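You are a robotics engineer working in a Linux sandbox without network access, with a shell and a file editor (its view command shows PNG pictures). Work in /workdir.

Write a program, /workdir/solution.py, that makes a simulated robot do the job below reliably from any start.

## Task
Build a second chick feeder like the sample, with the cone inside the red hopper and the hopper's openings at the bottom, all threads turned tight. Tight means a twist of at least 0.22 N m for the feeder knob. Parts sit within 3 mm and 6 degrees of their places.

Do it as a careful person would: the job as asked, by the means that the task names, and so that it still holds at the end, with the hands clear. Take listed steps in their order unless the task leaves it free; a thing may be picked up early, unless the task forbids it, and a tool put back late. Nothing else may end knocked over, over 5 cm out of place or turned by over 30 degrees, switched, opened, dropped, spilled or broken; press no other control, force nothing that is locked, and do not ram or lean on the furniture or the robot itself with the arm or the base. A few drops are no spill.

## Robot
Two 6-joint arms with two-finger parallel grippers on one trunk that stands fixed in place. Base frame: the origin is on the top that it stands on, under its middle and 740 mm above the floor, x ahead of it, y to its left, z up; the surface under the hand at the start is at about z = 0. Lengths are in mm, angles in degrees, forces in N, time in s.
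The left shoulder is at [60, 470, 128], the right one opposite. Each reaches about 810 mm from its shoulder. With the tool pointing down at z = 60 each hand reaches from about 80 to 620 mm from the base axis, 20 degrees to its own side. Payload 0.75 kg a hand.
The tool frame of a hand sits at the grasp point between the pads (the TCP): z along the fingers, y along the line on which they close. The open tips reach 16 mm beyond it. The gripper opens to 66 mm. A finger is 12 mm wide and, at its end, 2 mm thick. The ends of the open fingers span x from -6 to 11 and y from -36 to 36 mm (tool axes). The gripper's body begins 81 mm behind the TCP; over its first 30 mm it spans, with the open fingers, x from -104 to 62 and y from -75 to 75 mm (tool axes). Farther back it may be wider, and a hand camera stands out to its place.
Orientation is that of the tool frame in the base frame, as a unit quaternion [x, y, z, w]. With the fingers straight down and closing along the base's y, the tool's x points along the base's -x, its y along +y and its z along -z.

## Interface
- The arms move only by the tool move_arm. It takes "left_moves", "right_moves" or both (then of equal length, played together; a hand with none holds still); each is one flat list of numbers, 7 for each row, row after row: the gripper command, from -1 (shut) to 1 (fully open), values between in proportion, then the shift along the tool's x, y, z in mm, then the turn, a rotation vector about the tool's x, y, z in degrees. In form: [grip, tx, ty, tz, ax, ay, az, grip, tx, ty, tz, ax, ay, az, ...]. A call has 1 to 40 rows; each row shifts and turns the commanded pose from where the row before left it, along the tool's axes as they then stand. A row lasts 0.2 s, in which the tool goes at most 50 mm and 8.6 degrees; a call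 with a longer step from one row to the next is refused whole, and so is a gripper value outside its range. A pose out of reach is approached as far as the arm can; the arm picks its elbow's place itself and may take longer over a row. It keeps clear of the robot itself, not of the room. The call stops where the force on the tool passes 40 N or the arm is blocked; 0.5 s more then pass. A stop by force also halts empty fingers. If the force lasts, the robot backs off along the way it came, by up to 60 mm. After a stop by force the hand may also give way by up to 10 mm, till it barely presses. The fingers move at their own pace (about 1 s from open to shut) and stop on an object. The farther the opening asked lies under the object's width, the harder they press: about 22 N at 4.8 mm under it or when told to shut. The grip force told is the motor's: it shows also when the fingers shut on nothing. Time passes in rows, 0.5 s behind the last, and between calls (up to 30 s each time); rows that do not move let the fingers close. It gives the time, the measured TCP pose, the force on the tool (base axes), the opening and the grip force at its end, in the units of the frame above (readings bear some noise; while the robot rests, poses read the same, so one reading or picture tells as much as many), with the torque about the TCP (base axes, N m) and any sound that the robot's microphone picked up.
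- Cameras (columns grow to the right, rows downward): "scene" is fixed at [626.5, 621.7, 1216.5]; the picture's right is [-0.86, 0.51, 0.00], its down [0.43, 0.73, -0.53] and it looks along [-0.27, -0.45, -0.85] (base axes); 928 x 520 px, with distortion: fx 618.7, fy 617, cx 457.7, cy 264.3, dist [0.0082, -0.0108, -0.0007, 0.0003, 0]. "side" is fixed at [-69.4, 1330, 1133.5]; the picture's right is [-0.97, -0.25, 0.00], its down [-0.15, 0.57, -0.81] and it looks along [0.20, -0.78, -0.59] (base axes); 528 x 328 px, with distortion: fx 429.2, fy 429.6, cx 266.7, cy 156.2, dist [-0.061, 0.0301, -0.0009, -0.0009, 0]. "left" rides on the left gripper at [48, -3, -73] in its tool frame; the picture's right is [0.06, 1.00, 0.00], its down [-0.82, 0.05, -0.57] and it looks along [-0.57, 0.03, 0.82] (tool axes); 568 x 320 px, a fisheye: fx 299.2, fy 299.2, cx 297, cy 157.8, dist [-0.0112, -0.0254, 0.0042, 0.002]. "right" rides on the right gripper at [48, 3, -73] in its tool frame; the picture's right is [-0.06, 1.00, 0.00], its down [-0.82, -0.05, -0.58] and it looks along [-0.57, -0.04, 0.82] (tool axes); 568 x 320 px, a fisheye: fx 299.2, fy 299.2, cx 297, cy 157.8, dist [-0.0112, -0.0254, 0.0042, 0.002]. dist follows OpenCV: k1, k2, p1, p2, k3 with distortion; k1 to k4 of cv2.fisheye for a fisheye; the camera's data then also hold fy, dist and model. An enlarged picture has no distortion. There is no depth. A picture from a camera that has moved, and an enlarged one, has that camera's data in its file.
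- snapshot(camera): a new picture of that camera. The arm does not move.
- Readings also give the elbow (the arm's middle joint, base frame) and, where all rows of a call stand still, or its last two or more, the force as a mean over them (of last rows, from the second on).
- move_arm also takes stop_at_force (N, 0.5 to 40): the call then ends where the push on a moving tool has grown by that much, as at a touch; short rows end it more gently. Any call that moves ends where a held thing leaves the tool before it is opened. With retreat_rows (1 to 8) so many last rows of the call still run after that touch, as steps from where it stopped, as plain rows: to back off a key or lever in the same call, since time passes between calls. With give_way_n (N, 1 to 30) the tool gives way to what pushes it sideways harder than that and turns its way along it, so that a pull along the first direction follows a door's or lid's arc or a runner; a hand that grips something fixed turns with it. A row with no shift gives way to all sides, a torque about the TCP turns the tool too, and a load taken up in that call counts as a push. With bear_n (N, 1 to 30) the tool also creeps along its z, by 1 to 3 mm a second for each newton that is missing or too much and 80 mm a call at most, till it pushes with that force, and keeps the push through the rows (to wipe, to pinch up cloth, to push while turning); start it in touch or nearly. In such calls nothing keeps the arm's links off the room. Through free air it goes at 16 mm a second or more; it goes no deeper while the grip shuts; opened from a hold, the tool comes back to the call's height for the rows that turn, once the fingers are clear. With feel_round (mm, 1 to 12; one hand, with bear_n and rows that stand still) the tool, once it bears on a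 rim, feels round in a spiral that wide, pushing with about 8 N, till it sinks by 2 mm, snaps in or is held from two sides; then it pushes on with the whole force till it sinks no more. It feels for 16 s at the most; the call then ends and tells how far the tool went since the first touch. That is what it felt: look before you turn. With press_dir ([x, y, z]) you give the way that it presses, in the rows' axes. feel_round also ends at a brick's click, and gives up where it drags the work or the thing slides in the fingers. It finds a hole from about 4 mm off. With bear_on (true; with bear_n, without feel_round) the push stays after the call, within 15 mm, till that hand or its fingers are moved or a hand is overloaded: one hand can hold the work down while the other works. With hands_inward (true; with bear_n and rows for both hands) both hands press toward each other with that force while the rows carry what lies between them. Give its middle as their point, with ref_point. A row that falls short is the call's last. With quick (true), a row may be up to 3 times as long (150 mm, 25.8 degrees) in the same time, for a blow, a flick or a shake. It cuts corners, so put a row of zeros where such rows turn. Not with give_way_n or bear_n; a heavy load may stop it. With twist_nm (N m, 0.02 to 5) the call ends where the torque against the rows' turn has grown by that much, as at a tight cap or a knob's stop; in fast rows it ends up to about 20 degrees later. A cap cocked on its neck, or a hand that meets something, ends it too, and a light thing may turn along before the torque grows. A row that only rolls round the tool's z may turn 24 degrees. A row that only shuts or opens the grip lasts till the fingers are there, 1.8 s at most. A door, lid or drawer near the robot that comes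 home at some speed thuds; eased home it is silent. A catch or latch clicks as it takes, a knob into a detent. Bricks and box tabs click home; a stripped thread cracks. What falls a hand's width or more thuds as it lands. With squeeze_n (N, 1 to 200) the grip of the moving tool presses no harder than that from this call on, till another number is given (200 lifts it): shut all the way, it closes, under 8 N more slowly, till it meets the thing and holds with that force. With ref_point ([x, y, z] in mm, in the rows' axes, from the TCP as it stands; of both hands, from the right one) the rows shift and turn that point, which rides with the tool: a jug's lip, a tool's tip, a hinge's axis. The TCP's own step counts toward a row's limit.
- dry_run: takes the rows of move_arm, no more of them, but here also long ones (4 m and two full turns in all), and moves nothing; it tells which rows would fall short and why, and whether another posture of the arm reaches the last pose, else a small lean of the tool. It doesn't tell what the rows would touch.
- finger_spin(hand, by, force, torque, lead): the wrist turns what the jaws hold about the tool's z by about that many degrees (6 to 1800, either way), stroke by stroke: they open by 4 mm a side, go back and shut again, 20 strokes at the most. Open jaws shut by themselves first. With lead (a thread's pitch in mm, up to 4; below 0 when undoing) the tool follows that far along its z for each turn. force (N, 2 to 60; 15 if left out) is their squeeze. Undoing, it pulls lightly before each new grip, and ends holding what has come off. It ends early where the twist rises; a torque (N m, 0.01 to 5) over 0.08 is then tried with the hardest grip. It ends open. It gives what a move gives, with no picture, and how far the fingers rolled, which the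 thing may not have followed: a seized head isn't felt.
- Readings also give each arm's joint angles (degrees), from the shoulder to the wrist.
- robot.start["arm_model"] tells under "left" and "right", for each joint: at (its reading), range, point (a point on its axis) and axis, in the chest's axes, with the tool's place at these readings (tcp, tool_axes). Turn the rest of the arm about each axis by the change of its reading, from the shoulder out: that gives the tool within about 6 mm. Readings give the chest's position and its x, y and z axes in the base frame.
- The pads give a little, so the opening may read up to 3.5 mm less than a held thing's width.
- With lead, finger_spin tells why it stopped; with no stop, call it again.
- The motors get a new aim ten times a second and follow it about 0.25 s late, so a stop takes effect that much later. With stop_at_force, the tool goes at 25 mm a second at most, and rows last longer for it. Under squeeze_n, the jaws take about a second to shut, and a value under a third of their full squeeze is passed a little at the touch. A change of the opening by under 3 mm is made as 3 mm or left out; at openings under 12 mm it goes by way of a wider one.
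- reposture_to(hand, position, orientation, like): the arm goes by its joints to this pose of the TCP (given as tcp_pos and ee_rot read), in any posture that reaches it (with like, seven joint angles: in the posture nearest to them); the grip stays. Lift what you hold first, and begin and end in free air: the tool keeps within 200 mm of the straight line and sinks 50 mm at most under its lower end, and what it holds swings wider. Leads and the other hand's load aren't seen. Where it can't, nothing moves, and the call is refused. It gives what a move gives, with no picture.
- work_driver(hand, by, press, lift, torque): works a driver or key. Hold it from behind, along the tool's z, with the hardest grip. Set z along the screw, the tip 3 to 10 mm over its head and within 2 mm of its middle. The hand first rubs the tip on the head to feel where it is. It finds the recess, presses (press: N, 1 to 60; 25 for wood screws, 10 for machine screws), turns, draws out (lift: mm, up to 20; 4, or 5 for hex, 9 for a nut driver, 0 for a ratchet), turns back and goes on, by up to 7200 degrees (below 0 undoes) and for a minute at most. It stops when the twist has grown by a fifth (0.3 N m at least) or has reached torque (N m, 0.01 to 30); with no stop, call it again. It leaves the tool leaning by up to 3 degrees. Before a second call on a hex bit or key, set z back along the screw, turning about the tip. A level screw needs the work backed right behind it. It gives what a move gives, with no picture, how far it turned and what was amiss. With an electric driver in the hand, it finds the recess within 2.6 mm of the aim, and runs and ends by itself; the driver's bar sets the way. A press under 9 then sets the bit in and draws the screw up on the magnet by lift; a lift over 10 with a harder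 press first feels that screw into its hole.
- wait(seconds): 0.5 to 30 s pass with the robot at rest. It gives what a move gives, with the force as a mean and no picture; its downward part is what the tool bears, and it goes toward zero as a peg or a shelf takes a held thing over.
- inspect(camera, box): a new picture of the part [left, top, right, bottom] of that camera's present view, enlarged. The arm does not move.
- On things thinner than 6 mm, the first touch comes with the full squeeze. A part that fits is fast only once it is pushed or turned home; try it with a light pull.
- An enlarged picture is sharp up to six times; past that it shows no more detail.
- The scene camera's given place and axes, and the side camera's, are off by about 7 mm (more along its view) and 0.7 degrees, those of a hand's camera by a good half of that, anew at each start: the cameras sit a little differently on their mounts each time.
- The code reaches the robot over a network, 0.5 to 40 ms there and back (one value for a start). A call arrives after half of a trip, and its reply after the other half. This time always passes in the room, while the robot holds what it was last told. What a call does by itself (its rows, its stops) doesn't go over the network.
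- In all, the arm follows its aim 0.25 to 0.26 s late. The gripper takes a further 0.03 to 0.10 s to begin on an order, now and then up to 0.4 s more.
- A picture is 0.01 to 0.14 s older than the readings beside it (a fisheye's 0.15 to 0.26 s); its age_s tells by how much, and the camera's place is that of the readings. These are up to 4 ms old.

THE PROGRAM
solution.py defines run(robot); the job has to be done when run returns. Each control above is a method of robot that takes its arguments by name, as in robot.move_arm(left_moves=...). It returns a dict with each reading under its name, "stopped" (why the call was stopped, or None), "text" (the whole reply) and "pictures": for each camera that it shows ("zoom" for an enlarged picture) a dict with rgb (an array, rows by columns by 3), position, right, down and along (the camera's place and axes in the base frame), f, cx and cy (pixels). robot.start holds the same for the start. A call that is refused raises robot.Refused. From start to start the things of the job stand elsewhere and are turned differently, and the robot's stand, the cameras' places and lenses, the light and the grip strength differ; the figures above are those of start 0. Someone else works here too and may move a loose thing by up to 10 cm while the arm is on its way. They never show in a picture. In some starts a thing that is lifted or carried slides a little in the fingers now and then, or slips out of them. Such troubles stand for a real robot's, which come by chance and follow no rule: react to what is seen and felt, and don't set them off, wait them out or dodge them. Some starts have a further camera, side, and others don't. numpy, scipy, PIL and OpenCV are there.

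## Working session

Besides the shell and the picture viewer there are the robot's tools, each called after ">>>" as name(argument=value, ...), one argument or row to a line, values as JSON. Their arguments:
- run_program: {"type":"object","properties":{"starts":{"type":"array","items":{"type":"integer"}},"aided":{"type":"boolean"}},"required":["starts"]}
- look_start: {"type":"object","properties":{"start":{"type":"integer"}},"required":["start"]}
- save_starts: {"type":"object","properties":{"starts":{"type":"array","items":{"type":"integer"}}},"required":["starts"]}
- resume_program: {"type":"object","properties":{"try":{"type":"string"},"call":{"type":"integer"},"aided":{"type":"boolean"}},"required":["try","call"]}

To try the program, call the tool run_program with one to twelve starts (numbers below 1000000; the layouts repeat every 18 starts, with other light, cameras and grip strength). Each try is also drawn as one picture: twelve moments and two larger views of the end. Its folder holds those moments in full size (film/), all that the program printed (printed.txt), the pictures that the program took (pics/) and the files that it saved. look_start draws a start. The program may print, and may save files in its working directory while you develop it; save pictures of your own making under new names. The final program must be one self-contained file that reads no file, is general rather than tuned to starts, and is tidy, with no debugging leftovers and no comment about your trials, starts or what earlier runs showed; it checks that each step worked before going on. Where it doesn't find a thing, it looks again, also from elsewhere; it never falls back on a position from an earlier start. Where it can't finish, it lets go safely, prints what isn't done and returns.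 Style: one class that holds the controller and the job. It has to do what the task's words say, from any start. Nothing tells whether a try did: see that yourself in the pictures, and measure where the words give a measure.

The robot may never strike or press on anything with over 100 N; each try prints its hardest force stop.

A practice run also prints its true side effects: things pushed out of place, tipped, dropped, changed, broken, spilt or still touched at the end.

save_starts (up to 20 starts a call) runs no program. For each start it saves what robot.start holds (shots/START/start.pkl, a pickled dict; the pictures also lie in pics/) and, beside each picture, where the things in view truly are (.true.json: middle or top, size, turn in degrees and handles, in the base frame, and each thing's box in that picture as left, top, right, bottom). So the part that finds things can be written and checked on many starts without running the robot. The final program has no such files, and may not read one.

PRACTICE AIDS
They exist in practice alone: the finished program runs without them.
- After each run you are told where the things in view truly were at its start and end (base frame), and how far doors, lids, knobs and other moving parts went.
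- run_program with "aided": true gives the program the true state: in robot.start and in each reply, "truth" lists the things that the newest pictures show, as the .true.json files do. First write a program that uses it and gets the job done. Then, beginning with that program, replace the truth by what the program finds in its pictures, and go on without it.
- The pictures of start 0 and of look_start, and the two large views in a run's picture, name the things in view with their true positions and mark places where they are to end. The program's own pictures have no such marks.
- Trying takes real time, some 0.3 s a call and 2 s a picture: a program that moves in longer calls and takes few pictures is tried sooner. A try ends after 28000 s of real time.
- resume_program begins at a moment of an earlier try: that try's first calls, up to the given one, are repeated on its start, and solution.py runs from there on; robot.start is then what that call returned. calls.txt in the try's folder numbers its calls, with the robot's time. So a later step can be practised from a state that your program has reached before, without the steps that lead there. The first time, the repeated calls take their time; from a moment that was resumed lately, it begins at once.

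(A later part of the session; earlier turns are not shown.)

>>> run_program(
  starts=[1,4,7,9,10,13,16,11],
  aided=true,
)

```text
start 1: the program ran to its end; ended at 1089 s after 636 calls; force stops 0; side effects: none; picture: runs/049_start1/film.png
truly, at the start (base frame, mm): feeder dish middle [247.0, 113.0, 83.0], turned -127.0 degrees; guard bar middle [313.0, 425.0, 51.0], turned -90.0 degrees; guard bar middle [313.0, 375.0, 51.0], turned -90.0 degrees; guard bar middle [313.0, 325.0, 51.0], turned -90.0 degrees; guard bar middle [313.0, 275.0, 51.0], turned -90.0 degrees; guard bar middle [257.0, 400.0, 51.0], turned -90.0 degrees; guard bar middle [257.0, 350.0, 51.0], turned -90.0 degrees; guard bar middle [257.0, 300.0, 51.0], turned -90.0 degrees; spreader cone middle [430.0, 322.0, 24.0], turned -44.0 degrees; guard ring middle [209.0, -243.0, 6.0], turned 146.0 degrees; hopper tube middle [376.0, 411.0, 63.0], turned 65.0 degrees; hopper lid middle [560.0, -150.0, 12.0], turned -58.0 degrees; feeder knob middle [325.0, -52.0, 16.0], turned -149.0 degrees; sample feeder middle [620.0, 240.0, 91.0], turned -80.0 degrees; sample sign middle [610.0, 10.0, 30.0], turned -94.0 degrees
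truly, at the end (base frame, mm): feeder dish middle [239.0, 122.0, 83.0], turned 11.0 degrees; guard bar middle [307.0, 134.0, 59.0], turned -26.0 degrees; guard bar middle [292.0, 77.0, 59.0], turned -11.0 degrees; guard bar middle [183.0, 81.0, 59.0], turned 24.0 degrees; guard bar middle [236.0, 52.0, 59.0], turned 17.0 degrees; guard bar middle [272.0, 182.0, 59.0], turned 56.0 degrees; guard bar middle [212.0, 185.0, 59.0], turned 52.0 degrees; guard bar middle [173.0, 140.0, 59.0], turned 93.0 degrees; spreader cone middle [239.0, 122.0, 34.0], turned 11.0 degrees; guard ring middle [239.0, 121.0, 96.0], turned 11.0 degrees; hopper tube middle [239.0, 122.0, 72.0], turned 151.0 degrees; hopper lid middle [239.0, 122.0, 139.0], turned 118.0 degrees; feeder knob middle [239.0, 122.0, 166.0], turned 36.0 degrees
Setback: the cone isn't between the fingers any more.
Setback: the ring isn't between the fingers any more.
Setback: the lid isn't between the fingers any more.
The feeder is built and its knob is tight.

start 4: the program ran to its end; ended at 1051 s after 674 calls; force stops 0; side effects: newfeeder lid is still touched; picture: runs/049_start4/film.png
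truly, at the start (base frame, mm): feeder dish middle [213.0, -11.0, 83.0], turned -45.0 degrees; guard bar middle [263.0, 325.0, 51.0], turned -90.0 degrees; guard bar middle [263.0, 275.0, 51.0], turned -90.0 degrees; guard bar middle [263.0, 225.0, 51.0], turned -90.0 degrees; guard bar middle [263.0, 175.0, 51.0], turned -90.0 degrees; guard bar middle [207.0, 300.0, 51.0], turned -90.0 degrees; guard bar middle [207.0, 250.0, 51.0], turned -90.0 degrees; guard bar middle [207.0, 200.0, 51.0], turned -90.0 degrees; spreader cone middle [372.0, 177.0, 24.0], turned 70.0 degrees; guard ring middle [254.0, -295.0, 6.0], turned -90.0 degrees; hopper tube middle [421.0, 333.0, 63.0], turned 12.0 degrees; hopper lid middle [456.0, -158.0, 12.0], turned 166.0 degrees; feeder knob middle [409.0, 16.0, 16.0], turned -31.0 degrees; sample feeder middle [570.0, 140.0, 91.0], turned -80.0 degrees; sample sign middle [560.0, -90.0, 30.0], turned -94.0 degrees
truly, at the end (base frame, mm): feeder dish middle [216.0, -12.0, 83.0], turned -45.0 degrees; guard bar middle [264.0, -62.0, 59.0], turned -106.0 degrees; guard bar middle [284.0, -5.0, 59.0], turned -66.0 degrees; guard bar middle [253.0, 46.0, 59.0], turned -119.0 degrees; guard bar middle [194.0, 53.0, 59.0], turned -106.0 degrees; guard bar middle [208.0, -81.0, 59.0], turned -115.0 degrees; guard bar middle [157.0, -49.0, 59.0], turned -143.0 degrees; guard bar middle [151.0, 11.0, 59.0], turned -78.0 degrees; spreader cone middle [216.0, -13.0, 34.0], turned 12.0 degrees; guard ring middle [216.0, -13.0, 96.0], turned -45.0 degrees; hopper tube middle [217.0, -14.0, 73.0], turned -39.0 degrees; hopper lid middle [122.0, 15.0, 65.0], turned -123.0 degrees; feeder knob middle [409.0, 16.0, 16.0], turned -31.0 degrees
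Setback: the cone isn't between the fingers any more.
Setback: the fingers didn't get round the cone.
Setback: the ring isn't between the fingers any more.
Setback: the lid isn't between the fingers any more.
Setback: the left hand has no free way.
Setback: the left hand has no free way.
Setback: the left hand has no free way.
Setback: the left hand has no free way.
Setback: the left hand has no free way.
Setback: the left hand has no free way.
Setback: the left hand has no free way.
Setback: the left hand has no free way.
Not done. Still to fit: lid, knob.

start 7: the program ran to its end; ended at 1760 s after 1035 calls; force stops 0; side effects: none; picture: runs/049_start7/film.png
truly, at the start (base frame, mm): feeder dish middle [359.0, 39.0, 83.0], turned -66.0 degrees; guard bar middle [313.0, 375.0, 51.0], turned -90.0 degrees; guard bar middle [313.0, 325.0, 51.0], turned -90.0 degrees; guard bar middle [313.0, 275.0, 51.0], turned -90.0 degrees; guard bar middle [313.0, 225.0, 51.0], turned -90.0 degrees; guard bar middle [257.0, 350.0, 51.0], turned -90.0 degrees; guard bar middle [257.0, 300.0, 51.0], turned -90.0 degrees; guard bar middle [257.0, 250.0, 51.0], turned -90.0 degrees; spreader cone middle [408.0, 203.0, 24.0], turned 2.0 degrees; guard ring middle [294.0, -259.0, 6.0], turned 142.0 degrees; hopper tube middle [407.0, 362.0, 63.0], turned -98.0 degrees; hopper lid middle [594.0, -230.0, 12.0], turned -130.0 degrees; feeder knob middle [528.0, 51.0, 16.0], turned 100.0 degrees; sample sign middle [610.0, -40.0, 30.0], turned -94.0 degrees; sample feeder middle [620.0, 190.0, 91.0], turned -80.0 degrees
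truly, at the end (base frame, mm): feeder dish middle [316.0, 75.0, 83.0], turned -123.0 degrees; guard bar middle [247.0, 68.0, 59.0], turned -170.0 degrees; guard bar middle [381.0, 52.0, 59.0], turned -91.0 degrees; guard bar middle [375.0, 112.0, 59.0], turned -158.0 degrees; guard bar middle [324.0, 144.0, 59.0], turned -162.0 degrees; guard bar middle [279.0, 17.0, 59.0], turned -112.0 degrees; guard bar middle [338.0, 10.0, 59.0], turned -141.0 degrees; guard bar middle [268.0, 125.0, 59.0], turned -118.0 degrees; spreader cone middle [316.0, 75.0, 34.0], turned -31.0 degrees; guard ring middle [317.0, 75.0, 96.0], turned 135.0 degrees; hopper tube middle [317.0, 75.0, 72.0], turned 168.0 degrees; hopper lid middle [316.0, 75.0, 139.0], turned -24.0 degrees; feeder knob middle [316.0, 75.0, 166.0], turned -14.0 degrees
Setback: the cone isn't between the fingers any more.
Setback: the cone isn't between the fingers any more.
Setback: the ring isn't between the fingers any more.
Setback: the ring isn't between the fingers any more.
Setback: the lid isn't between the fingers any more.
Setback: the knob isn't between the fingers any more.
The feeder is built and its knob is tight.

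start 9: the program ran to its end; ended at 1829 s after 1040 calls; force stops 0; side effects: none; picture: runs/049_start9/film.png
truly, at the start (base frame, mm): feeder dish middle [381.0, 58.0, 83.0], turned -179.0 degrees; guard bar middle [313.0, 375.0, 51.0], turned -90.0 degrees; guard bar middle [313.0, 325.0, 51.0], turned -90.0 degrees; guard bar middle [313.0, 275.0, 51.0], turned -90.0 degrees; guard bar middle [313.0, 225.0, 51.0], turned -90.0 degrees; guard bar middle [257.0, 350.0, 51.0], turned -90.0 degrees; guard bar middle [257.0, 300.0, 51.0], turned -90.0 degrees; guard bar middle [257.0, 250.0, 51.0], turned -90.0 degrees; spreader cone middle [417.0, 208.0, 24.0], turned 85.0 degrees; guard ring middle [259.0, -184.0, 6.0], turned -7.0 degrees; hopper tube middle [406.0, 315.0, 63.0], turned -87.0 degrees; hopper lid middle [228.0, 137.0, 12.0], turned 25.0 degrees; feeder knob middle [504.0, -63.0, 16.0], turned -93.0 degrees; sample sign middle [610.0, -40.0, 30.0], turned -94.0 degrees; sample feeder middle [620.0, 190.0, 91.0], turned -80.0 degrees
truly, at the end (base frame, mm): feeder dish middle [198.0, -12.0, 83.0], turned -107.0 degrees; guard bar middle [237.0, -69.0, 59.0], turned -51.0 degrees; guard bar middle [189.0, 57.0, 59.0], turned 58.0 degrees; guard bar middle [139.0, 23.0, 59.0], turned -40.0 degrees; guard bar middle [134.0, -36.0, 59.0], turned -27.0 degrees; guard bar middle [267.0, -17.0, 59.0], turned -25.0 degrees; guard bar middle [246.0, 39.0, 59.0], turned -27.0 degrees; guard bar middle [177.0, -77.0, 59.0], turned 2.0 degrees; spreader cone middle [199.0, -11.0, 34.0], turned -30.0 degrees; guard ring middle [198.0, -12.0, 96.0], turned 149.0 degrees; hopper tube middle [199.0, -12.0, 72.0], turned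 -40.0 degrees; hopper lid middle [199.0, -12.0, 139.0], turned -172.0 degrees; feeder knob middle [198.0, -12.0, 166.0], turned -112.0 degrees
Setback: the cone isn't between the fingers any more.
Setback: the cone isn't between the fingers any more.
Setback: the bar isn't where it was.
Setback: the ring isn't between the fingers any more.
Setback: the lid isn't between the fingers any more.
Setback: the knob isn't where it was.
Setback: the knob isn't between the fingers any more.
The feeder is built and its knob is tight.

start 10: the program ran to its end; ended at 1420 s after 790 calls; force stops 0; side effects: none; picture: runs/049_start10/film.png
truly, at the start (base frame, mm): feeder dish middle [279.0, -79.0, 83.0], turned 8.0 degrees; guard bar middle [313.0, 275.0, 51.0], turned -90.0 degrees; guard bar middle [313.0, 225.0, 51.0], turned -90.0 degrees; guard bar middle [313.0, 175.0, 51.0], turned -90.0 degrees; guard bar middle [313.0, 125.0, 51.0], turned -90.0 degrees; guard bar middle [257.0, 250.0, 51.0], turned -90.0 degrees; guard bar middle [257.0, 200.0, 51.0], turned -90.0 degrees; guard bar middle [257.0, 150.0, 51.0], turned -90.0 degrees; spreader cone middle [475.0, 105.0, 24.0], turned 21.0 degrees; guard ring middle [240.0, -311.0, 6.0], turned -141.0 degrees; hopper tube middle [441.0, 199.0, 63.0], turned 117.0 degrees; hopper lid middle [447.0, -383.0, 12.0], turned 161.0 degrees; feeder knob middle [481.0, -138.0, 16.0], turned -81.0 degrees; sample feeder middle [620.0, 90.0, 91.0], turned -80.0 degrees; sample sign middle [610.0, -140.0, 30.0], turned -94.0 degrees
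truly, at the end (base frame, mm): feeder dish middle [178.0, -18.0, 83.0], turned 132.0 degrees; guard bar middle [242.0, -45.0, 59.0], turned -23.0 degrees; guard bar middle [198.0, -84.0, 59.0], turned 41.0 degrees; guard bar middle [139.0, -74.0, 59.0], turned -2.0 degrees; guard bar middle [238.0, 15.0, 59.0], turned 40.0 degrees; guard bar middle [190.0, 49.0, 59.0], turned 10.0 degrees; guard bar middle [133.0, 33.0, 59.0], turned -53.0 degrees; guard bar middle [110.0, -22.0, 59.0], turned 2.0 degrees; spreader cone middle [178.0, -19.0, 34.0], turned 66.0 degrees; guard ring middle [178.0, -18.0, 96.0], turned 29.0 degrees; hopper tube middle [178.0, -19.0, 73.0], turned -169.0 degrees; hopper lid middle [178.0, -19.0, 139.0], turned -18.0 degrees; feeder knob middle [178.0, -18.0, 166.0], turned 69.0 degrees
Setback: the cone isn't between the fingers any more.
Setback: the ring isn't between the fingers any more.
Setback: the lid isn't between the fingers any more.
Setback: the knob isn't between the fingers any more.
The feeder is built and its knob is tight.

start 13: the program ran to its end; ended at 1494 s after 950 calls; force stops 0; side effects: none; picture: runs/049_start13/film.png
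truly, at the start (base frame, mm): feeder dish middle [98.0, -186.0, 83.0], turned -71.0 degrees; guard bar middle [263.0, 175.0, 51.0], turned -90.0 degrees; guard bar middle [263.0, 125.0, 51.0], turned -90.0 degrees; guard bar middle [263.0, 75.0, 51.0], turned -90.0 degrees; guard bar middle [263.0, 25.0, 51.0], turned -90.0 degrees; guard bar middle [207.0, 150.0, 51.0], turned -90.0 degrees; guard bar middle [207.0, 100.0, 51.0], turned -90.0 degrees; guard bar middle [207.0, 50.0, 51.0], turned -90.0 degrees; spreader cone middle [409.0, 41.0, 24.0], turned 169.0 degrees; guard ring middle [341.0, -537.0, 6.0], turned -19.0 degrees; hopper tube middle [347.0, 196.0, 63.0], turned 133.0 degrees; hopper lid middle [287.0, -89.0, 12.0], turned 100.0 degrees; feeder knob middle [341.0, -255.0, 16.0], turned 102.0 degrees; sample sign middle [560.0, -240.0, 30.0], turned -94.0 degrees
truly, at the end (base frame, mm): feeder dish middle [137.0, -108.0, 83.0], turned -88.0 degrees; guard bar middle [105.0, -48.0, 59.0], turned -100.0 degrees; guard bar middle [165.0, -45.0, 59.0], turned -124.0 degrees; guard bar middle [193.0, -149.0, 59.0], turned -59.0 degrees; guard bar middle [140.0, -177.0, 59.0], turned -111.0 degrees; guard bar middle [204.0, -91.0, 59.0], turned -142.0 degrees; guard bar middle [70.0, -96.0, 59.0], turned -118.0 degrees; guard bar middle [85.0, -154.0, 59.0], turned -93.0 degrees; spreader cone middle [137.0, -108.0, 34.0], turned -55.0 degrees; guard ring middle [137.0, -108.0, 96.0], turned 117.0 degrees; hopper tube middle [137.0, -109.0, 72.0], turned 69.0 degrees; hopper lid middle [137.0, -109.0, 139.0], turned 32.0 degrees; feeder knob middle [137.0, -108.0, 166.0], turned 118.0 degrees; sample sign middle [560.0, -240.0, 30.0], turned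 -94.0 degrees
Setback: the cone isn't between the fingers any more.
Setback: the cone isn't between the fingers any more.
Setback: the ring isn't between the fingers any more.
Setback: the lid isn't between the fingers any more.
Setback: the knob isn't between the fingers any more.
The feeder is built and its knob is tight.

start 16: the program ran to its end; ended at 1489 s after 852 calls; force stops 0; side effects: none; picture: runs/049_start16/film.png
truly, at the start (base frame, mm): feeder dish middle [169.0, -4.0, 83.0], turned 92.0 degrees; guard bar middle [313.0, 325.0, 51.0], turned -90.0 degrees; guard bar middle [313.0, 275.0, 51.0], turned -90.0 degrees; guard bar middle [313.0, 225.0, 51.0], turned -90.0 degrees; guard bar middle [313.0, 175.0, 51.0], turned -90.0 degrees; guard bar middle [257.0, 300.0, 51.0], turned -90.0 degrees; guard bar middle [257.0, 250.0, 51.0], turned -90.0 degrees; guard bar middle [257.0, 200.0, 51.0], turned -90.0 degrees; spreader cone middle [429.0, 199.0, 24.0], turned 152.0 degrees; guard ring middle [180.0, -264.0, 6.0], turned -131.0 degrees; hopper tube middle [415.0, 300.0, 63.0], turned 178.0 degrees; hopper lid middle [453.0, -250.0, 12.0], turned -12.0 degrees; feeder knob middle [534.0, -71.0, 16.0], turned 26.0 degrees; sample feeder middle [620.0, 140.0, 91.0], turned -80.0 degrees; sample sign middle [610.0, -90.0, 30.0], turned -94.0 degrees
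truly, at the end (base frame, mm): feeder dish middle [155.0, -17.0, 83.0], turned 149.0 degrees; guard bar middle [192.0, -74.0, 59.0], turned -45.0 degrees; guard bar middle [133.0, -82.0, 59.0], turned 13.0 degrees; guard bar middle [90.0, -41.0, 59.0], turned -33.0 degrees; guard bar middle [95.0, 19.0, 59.0], turned -64.0 degrees; guard bar middle [115.0, -146.0, 8.0], turned 43.0 degrees; guard bar middle [202.0, 33.0, 59.0], turned -10.0 degrees; guard bar middle [146.0, 52.0, 59.0], turned -93.0 degrees; spreader cone middle [154.0, -16.0, 34.0], turned 167.0 degrees; guard ring middle [154.0, -16.0, 96.0], turned -5.0 degrees; hopper tube middle [154.0, -17.0, 72.0], turned -175.0 degrees; hopper lid middle [154.0, -17.0, 139.0], turned 89.0 degrees; feeder knob middle [155.0, -17.0, 166.0], turned 3.0 degrees
Setback: the cone isn't between the fingers any more.
Setback: the ring isn't between the fingers any more.
Setback: the lid isn't between the fingers any more.
Setback: the knob isn't between the fingers any more.
The feeder is built and its knob is tight.

start 11: the program ran to its end; ended at 1401 s after 681 calls; force stops 0; side effects: none; picture: runs/049_start11/film.png
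truly, at the start (base frame, mm): feeder dish middle [276.0, 35.0, 83.0], turned 8.0 degrees; guard bar middle [313.0, 325.0, 51.0], turned -90.0 degrees; guard bar middle [313.0, 275.0, 51.0], turned -90.0 degrees; guard bar middle [313.0, 225.0, 51.0], turned -90.0 degrees; guard bar middle [313.0, 175.0, 51.0], turned -90.0 degrees; guard bar middle [257.0, 300.0, 51.0], turned -90.0 degrees; guard bar middle [257.0, 250.0, 51.0], turned -90.0 degrees; guard bar middle [257.0, 200.0, 51.0], turned -90.0 degrees; spreader cone middle [435.0, 246.0, 24.0], turned -178.0 degrees; guard ring middle [179.0, -248.0, 6.0], turned 166.0 degrees; hopper tube middle [96.0, 228.0, 63.0], turned 173.0 degrees; hopper lid middle [435.0, -22.0, 12.0], turned -96.0 degrees; feeder knob middle [329.0, -313.0, 16.0], turned 163.0 degrees; sample sign middle [610.0, -90.0, 30.0], turned -94.0 degrees; sample feeder middle [620.0, 140.0, 91.0], turned -80.0 degrees
truly, at the end (base frame, mm): feeder dish middle [277.0, 35.0, 83.0], turned 9.0 degrees; guard bar middle [272.0, -34.0, 59.0], turned -100.0 degrees; guard bar middle [220.0, -4.0, 59.0], turned -144.0 degrees; guard bar middle [211.0, 55.0, 59.0], turned -92.0 degrees; guard bar middle [252.0, 99.0, 59.0], turned -103.0 degrees; guard bar middle [328.0, -12.0, 59.0], turned -116.0 degrees; guard bar middle [345.0, 45.0, 59.0], turned -49.0 degrees; guard bar middle [311.0, 94.0, 59.0], turned -111.0 degrees; spreader cone middle [278.0, 35.0, 34.0], turned 154.0 degrees; guard ring middle [277.0, 35.0, 96.0], turned 163.0 degrees; hopper tube middle [278.0, 34.0, 73.0], turned -168.0 degrees; hopper lid middle [234.0, 70.0, 114.0], turned -135.0 degrees; feeder knob middle [329.0, -313.0, 16.0], turned 163.0 degrees
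Setback: the cone isn't between the fingers any more.
Setback: the ring isn't between the fingers any more.
Setback: the lid isn't between the fingers any more.
Setback: the lid isn't between the fingers any more.
Not done. Still to fit: lid, knob.
```

```bash
cd /workdir/dev && grep -c " ok " m1.txt m2.txt; grep -v " ok " m1.txt m2.txt | grep FAIL | cut -c1-460 | head -10; grep -c meh m1.txt m2.txt
```

```text
m1.txt:57
m2.txt:82
m1.txt:208 FAIL 17s ['Setback: no hand can get at the bar.', 'Not done. Still to fit: bar, bar, bar, bar, ring, tube, lid, knob.'] ['put dish [207.3 -14.8]', 'dropped bar@4 [188.7  77.9   8. ] lean 90 axis [-1.  -0.1]'] dish [207.3 -14.8]
m1.txt:210 FAIL 22s ['Setback: no hand can get at the knob.', 'Not done. Still to fit: knob.'] ['put dish [275.2  24.7]', 'dropped bar@1 [311.8 -66.8   8. ] lean 90 axis [1.  0.1]', 'dropped knob@11 [345.7 138.7  14.5] lean 180 axis [ 0. -0.]'] dish [275.2  24.7]
m1.txt:221 FAIL 18s ['Setback: no hand can get at the bar.', 'Not done. Still to fit: bar, bar, bar, bar, bar, bar, bar, ring, tube, lid, knob.'] ['dropped bar@1 [227.5 315.    8. ] lean 90 axis [0. 1.]'] dish [299.8  46. ]
m1.txt:227 FAIL 21s ['Setback: the right hand has no free way.', 'Not done. Still to fit: bar, bar, bar, ring, tube, lid, knob.'] ['dropped cone@0 [348.5 134.7  16. ] lean 108 axis [-0.5  0.8]', 'put cone [422.5 178.3]', 'put cone [420.6 183.1]', 'dropped bar@4 [186.4  63.8   8. ] lean 90 axis [ 0.2 -1. ]', 'put bar [ 325.1 -153.4]'] dish [284.8  38.1]
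m1.txt:229 FAIL 55s ['Setback: no hand can fit the bar.', 'Not done. Still to fit: bar, bar, bar, bar, bar, bar, bar, ring, tube, lid, knob.'] ['put dish [ 149.1 -103.9]', 'dropped bar@1 [284.3 -23.7   8. ] lean 90 axis [-0.9  0.5]', 'put bar [393.  311.8]', 'put bar [363.9 331.5]', 'put bar [315.4 351.3]', 'put bar [266.9 351.3]', 'put bar [218.5 351.3]', 'put bar [199.1 331.5]', 'put bar [199.1 331.5]', 'put bar [199.1 331.5]', 'put bar [199.1 331.5]', '
m1.txt:231 FAIL 21s ['Setback: no hand can get at the bar.', 'Not done. Still to fit: bar, ring, tube, lid, knob.'] ['dropped bar@7 [402.3 165.2   8. ] lean 90 axis [ 0.9 -0.5]'] dish [343.6  90.9]
m1.txt:239 FAIL 18s ['Setback: no hand can get at the bar.', 'Not done. Still to fit: bar, bar, bar, bar, bar, bar, bar, ring, tube, lid, knob.'] ['dropped cone@0 [391.4  75.3  16. ] lean 108 axis [-0.1 -0.9]', 'put cone [407.5 470.1]', 'put cone [410.9 470.1]', 'dropped bar@1 [269.3 127.3   8. ] lean 90 axis [-1.  -0.3]'] dish [296.1  37.8]
m1.txt:240 FAIL 18s ['Setback: no hand can get at the bar.', 'Not done. Still to fit: bar, ring, tube, lid, knob.'] ['dropped bar@7 [302.1 105.5   8. ] lean 90 axis [-0.6  0.8]'] dish [228.5  47.4]
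m1.txt:243 FAIL 21s ['Setback: no hand can get at the bar.', 'Not done. Still to fit: bar, bar, bar, bar, bar, bar, bar, ring, tube, lid, knob.'] ['put dish [343.   64.3]', 'dropped bar@1 [348.7 257.2   8. ] lean 90 axis [ 0. -1.]'] dish [343.   64.3]
m1.txt:246 FAIL 33s ['Setback: no hand can get at the bar.', 'Not done. Still to fit: bar, ring, tube, lid, knob.'] ['put dish [275.2  24.7]', 'dropped bar@1 [201.4 159.7   8. ] lean 90 axis [-0.6 -0.8]', 'dropped bar@7 [189.7  65.    8. ] lean 90 axis [0.5 0.9]'] dish [275.2  24.7]
m1.txt:0
m2.txt:8
```

```bash
cd /workdir && L=runs/049_start16/log.txt; n=$(grep -n "DROP ring" $L | cut -d: -f1); sed -n "$((n-14)),$((n+40))p" $L | grep -v "advance\|  -> [-0-9]" | cut -c1-150; echo; L=runs/049_start4/log.txt; n=$(grep -n "DROP lid" $L | cut -d: -f1); sed -n "$n,$((n+60))p" $L | grep -v "advance" | cut -c1-170 | head -42
```

```text
[469 t720] is_seated left bar [ 43. -54.  12.]
   fit89 bar 0.91 n171 [161.5  61.3  12.5] yaw 143.4 lean 0.5 d [-0.5 -0.4  0.4]
[470 t720] install ring [ 0.  0. 90.]
[470 t720] plan ring [164.  -7.  90.]
   -> right tilt 40.0 aside -57.3 short 0 merit 13.27 head 90.82
[470 t720] pick ring  32
    take right [ 175.  -263.9   -1.5] yaw 126.3 lean 0.1 tilt 40 h 12 w 55.5 room 15.0 merit 13.27
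   fit90 ring 0.92 n397 [ 175.7 -262.3    1.1] yaw 126.2 lean 0.1 d [0.7 1.7 2.6]
   fit91 ring 0.90 n315 [ 175.8 -262.2    1.2] yaw 126.3 lean 0.1 d [0.1 0.  0.1]
    -> tool [ 236.1 -264.7   57.3] F [ 0.2  1.  -3.4] w 55.9 part [ 179.6 -260.6   36.7] yaw 126.8 lean 1.4
[484 t749] mate right [ 0.  0. 90.]
   DROP ring [ 211.3 -133.5  194.6] yaw 101.1 lean 12.9
   RAISED mate the ring isn't between the fingers any more
   RAISED install the ring isn't between the fingers any more
[487 t756] install ring [ 0.  0. 90.]
[490 t760] find ring [ 0.  0. 90.]
[493 t764] find_fallen right  ring
   anyhow92 ring 8s
   anyhow93 ring 10s
   anyhow94 ring 12s
[499 t805] find_fallen left  ring
   anyhow95 ring 7s [ 110. -191.   24.]
   fit96 ring 0.81 n363 [ 107.5 -201.2   11.3] yaw -78.1 lean 7.5 d [ -2.5 -10.4  -6.8]
   anyhow97 ring 11s
   -> find_fallen 0.72 [ 107.5 -201.2   11.3] yaw -78.1 lean 7.5
   fit98 ring 0.37 n361 [ 104.9 -211.7    1.1] yaw 69.4 lean 0.0 d [3.4 0.4 1.1]
[502 t805] confirm left ring 
   fit99 ring 0.90 n539 [ 108.9 -200.9   10.2] yaw -78.0 lean 7.3 d [ 1.4  0.3 -1. ]
   -> confirm 0.88 [ 108.9 -200.9   10.2] yaw -78.0 lean 7.3
   -> find False
[505 t835] plan ring [164.  -7.  90.]
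   -> right tilt 40.0 aside -57.3 short 0 merit 12.69 head 94.69
[505 t835] pick ring  32
    take right [ 108.9 -200.9   10.2] yaw -78.0 lean 7.3 tilt 40 h 12 w 55.5 room 17.26 merit 12.69
   fit100 ring 0.90 n402 [ 109.  -199.7   11.9] yaw -78.1 lean 7.3 d [0.1 1.2 1.7]
   fit101 ring 0.91 n313 [ 109.7 -199.6   12. ] yaw -78.0 lean 7.3 d [0.6 0.1 0.1]
    -> tool [ 164.8 -201.1   68.2] F [ 0.5  0.6 -3. ] w 55.9 part [ 108.4 -200.    45.2] yaw -76.9 lean 8.1
[519 t858] mate right [ 0.  0. 90.]
   fit102 ring 0.93 n184 [ 7.6 56.7 17.1] yaw -9.1 lean 140.6 d [-0.4 -1.3  0.3]
[522 t871] watch right
   fit103 bar+cone+dish 0.78 n923 [164.3  -4.3   0.5] yaw 142.8 lean 0.1 d [-0.   2.6  0.5]
   fit104 ring 0.90 n383 [166.9  -6.4 176.1] yaw -62.8 lean 0.8 d [ 0.9 -1.2 -0.5]
[527 t879] watch right
   fit105 bar+cone+dish 0.83 n648 [164.3  -4.2   0.6] yaw 142.8 lean 0.1 d [-0.   0.1  0.1]
   fit106 ring 0.87 n440 [164.   -4.8 119.8] yaw -62.7 lean 0.2 d [-0.2 -0.1 -0. ]
[535 t885] seat right [218.  12. 110.]

   DROP lid [166.6   6.4 189.4] yaw 70.6 lean 0.9
   TEXT 638 heard: thud
   RAISED mate the lid isn't between the fingers any more
   RAISED install the lid isn't between the fingers any more
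[639 t980] install lid [  0.   0. 128.]
[642 t984] find lid [  0.   0. 128.]
[642 t984] look_at_seat lid [  0.   0. 128.]
   fit108 bar+cone+dish+ring+tube 0.76 n814 [220.6 -11.    0.5] yaw 109.9 lean 0.5 d [ 0.1  1.6 -0.9]
[645 t989] is_seated right lid [  0.   0. 128.]
   fit109 lid 0.84 n236 [221.4 -12.1 118.5] yaw 110.0 lean 1.4 d [ -0.3  -0.1 -10.5]
   -> is_seated False
   fit110 lid 0.89 n195 [220.4 -14.3 120.8] yaw 110.5 lean 2.0 d [ -1.4  -2.2 -14.1]
   fit111 bar+cone+dish+ring+tube 0.75 n863 [220.5 -11.7   1.4] yaw 109.6 lean 0.6 d [-0.2 -0.9  1. ]
[651 t1001] is_seated left lid [  0.   0. 128.]
   fit112 lid 0.72 n257 [221.1 -12.5 119.5] yaw 109.7 lean 1.8 d [ -0.2  -0.  -10.4]
   -> is_seated False
   fit113 lid 0.94 n199 [220.1 -10.5 121.7] yaw 107.0 lean 2.1 d [ -1.3   1.9 -14.3]
   -> look_at_seat False
[655 t1005] find_fallen left  lid
   anyhow114 lid 4s [127.  19.  27.]
   fit115 lid 0.98 n278 [138.   15.4  25.2] yaw -173.7 lean 68.0 d [0.7 0.5 2.1]
   -> find_fallen 0.98 [138.   15.4  25.2] yaw -173.7 lean 68.0
   fit116 lid 0.19 n169 [ 625.8 -158.3   -0.1] yaw 154.7 lean 0.1 d [ 0.6  4.9 -0.1]
   fit117 lid 0.19 n182 [ 561.  -122.3    0. ] yaw 154.9 lean 0.1 d [13.6  2.   0. ]
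[658 t1005] confirm left lid 
   -> confirm 0.98 [138.   15.4  25.2] yaw -173.7 lean 68.0
   reversed? False 0.018 -0.332 [138.   15.4  25.2] yaw -173.7 lean 68.0
   -> find False
[658 t1005] plan lid [221. -13. 130.]
[658 t1005] restage lid
[658 t1005] pick lid 
    take left [138.   15.4  25.2] yaw -173.7 lean 68.0 tilt 45 h 13 w 58 room 2.52 merit -2.48
   fit118 lid 0.98 n253 [134.8  15.7  25.2] yaw -170.3 lean 68.3 d [-3.2  0.3  0. ]
   fit119 lid 0.82 n290 [134.9  15.5  25.1] yaw -165.2 lean 68.2 d [ 0.1 -0.1 -0.1]
    -> -0.1 tool [121.3  23.1  37.9] F [-0.8  2.1  0.7] w 63.7
    -> tool [120.4  17.9  74.3] F [-0.6 -0.5 -3. ] w 55.6 part [134.3  11.3  61.2] yaw -162.3 lean 68.4
[674 t1051] put_down left [ 372. -124.    0.]
   RAISED put_down the left hand has no free way
   RAISED restage the left hand has no free way
   RAISED install the left hand has no free way
[674 t1051] install lid [  0.   0. 128.]
[674 t1051] mate left [  0.   0. 128.]
```

```bash
cd /workdir && L=runs/049_start11/log.txt; n=$(grep -n "RAISED install the lid" $L | tail -1 | cut -d: -f1); sed -n "$((n-3)),\$p" $L | grep -v "advance\|lid 0\.[0-5]" | cut -c1-120 | head -50
```

```text
[559 t849] mate right [  0.   0. 128.]
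   DROP lid [225.3  56.  186.1] yaw 66.2 lean 0.6
   RAISED mate the lid isn't between the fingers any more
   RAISED install the lid isn't between the fingers any more
[562 t857] install lid [  0.   0. 128.]
[565 t861] find lid [  0.   0. 128.]
[565 t861] look_at_seat lid [  0.   0. 128.]
   fit102 bar+cone+dish+ring+tube 0.78 n813 [277.4  37.8   0.4] yaw 111.1 lean 0.3 d [-1.2  0.2 -0.7]
[569 t872] is_seated left lid [  0.   0. 128.]
   fit103 lid 0.71 n256 [277.4  37.5 119. ] yaw 111.0 lean 2.1 d [-0.3 -0.2 -9.9]
   -> is_seated False
   fit104 lid 0.94 n192 [276.9  38.5 120.1] yaw 111.5 lean 1.9 d [ -0.9   0.9 -14.8]
   fit105 bar+cone+dish+ring+tube 0.69 n817 [276.7  37.7   0.9] yaw 110.9 lean 0.3 d [-0.7  0.4  0.5]
[575 t884] is_seated right lid [  0.   0. 128.]
   fit106 lid 0.86 n233 [277.   37.4 118.9] yaw 111.0 lean 1.4 d [ -0.2  -0.5 -10.4]
   -> is_seated False
   fit107 lid 0.94 n194 [275.8  35.2 121.4] yaw 110.8 lean 2.1 d [ -1.5  -2.6 -14. ]
   -> look_at_seat False
[580 t895] find_fallen left  lid
   anyhow108 lid 4s [206.  76.  27.] [270. 146.  34.] [198.  42.  28.]
   fit109 lid 0.64 n138 [203.9  80.7   9.3] yaw -23.6 lean 55.9 d [  5.7  -0.5 -11.1]
   anyhow112 lid 5s [235.  71. 115.]
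   fit113 lid 0.98 n260 [234.5  71.2 102.4] yaw -1.5 lean 0.3 d [-0.1  0.2 -0.6]
   anyhow114 lid 4s [238. 259.  32.]
[592 t966] find_fallen right  lid
   anyhow118 lid 4s [214.  16.  29.] [220.  87.  26.]
   fit120 lid 0.61 n126 [229.1  77.4  29.7] yaw -34.8 lean 98.2 d [ 0.9 -2.2  2.5]
   anyhow121 lid 5s
   anyhow122 lid 5s
[599 t1005] find_fallen left  lid
   anyhow123 lid 4s [267. 124.  32.] [241. 120.  28.] [220.  80.  29.]
   anyhow127 lid 4s
   anyhow128 lid 4s [233. 116.  29.] [254. 140.  46.]
   fit129 lid 0.60 n302 [234.7 108.   42.1] yaw -53.4 lean 128.0 d [-3.4 -0.3  5.6]
   anyhow131 lid 5s [601. -11.  32.]
   fit132 lid 0.64 n146 [601.3 -25.4  28.7] yaw -123.4 lean 100.0 d [ 6.5 -4.8 -4.8]
[613 t1077] find_fallen left  lid
   anyhow136 lid 3s [206.  90.  26.]
   anyhow138 lid 4s
   anyhow139 lid 5s [605. -15.  23.]
[621 t1111] find_fallen left  lid
   anyhow143 lid 4s [250. 125.  28.] [206. 103.  32.] [189.  85.  27.]
   anyhow147 lid 4s [232.  71. 116.]
   fit148 lid 0.88 n239 [233.3  70.  101.4] yaw -0.1 lean 0.2 d [ 1.1 -1.5 -2.8]
   anyhow149 lid 5s [250. 127.  28.] [219. 108.  28.] [229. 312.  23.]
[632 t1183] find_fallen left  lid
   anyhow153 lid 2s
   anyhow154 lid 4s
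[636 t1195] find_fallen right  lid
   anyhow155 lid 4s [223. -43.  34.] [248.   3.  21.] [306. 326.  17.]
```

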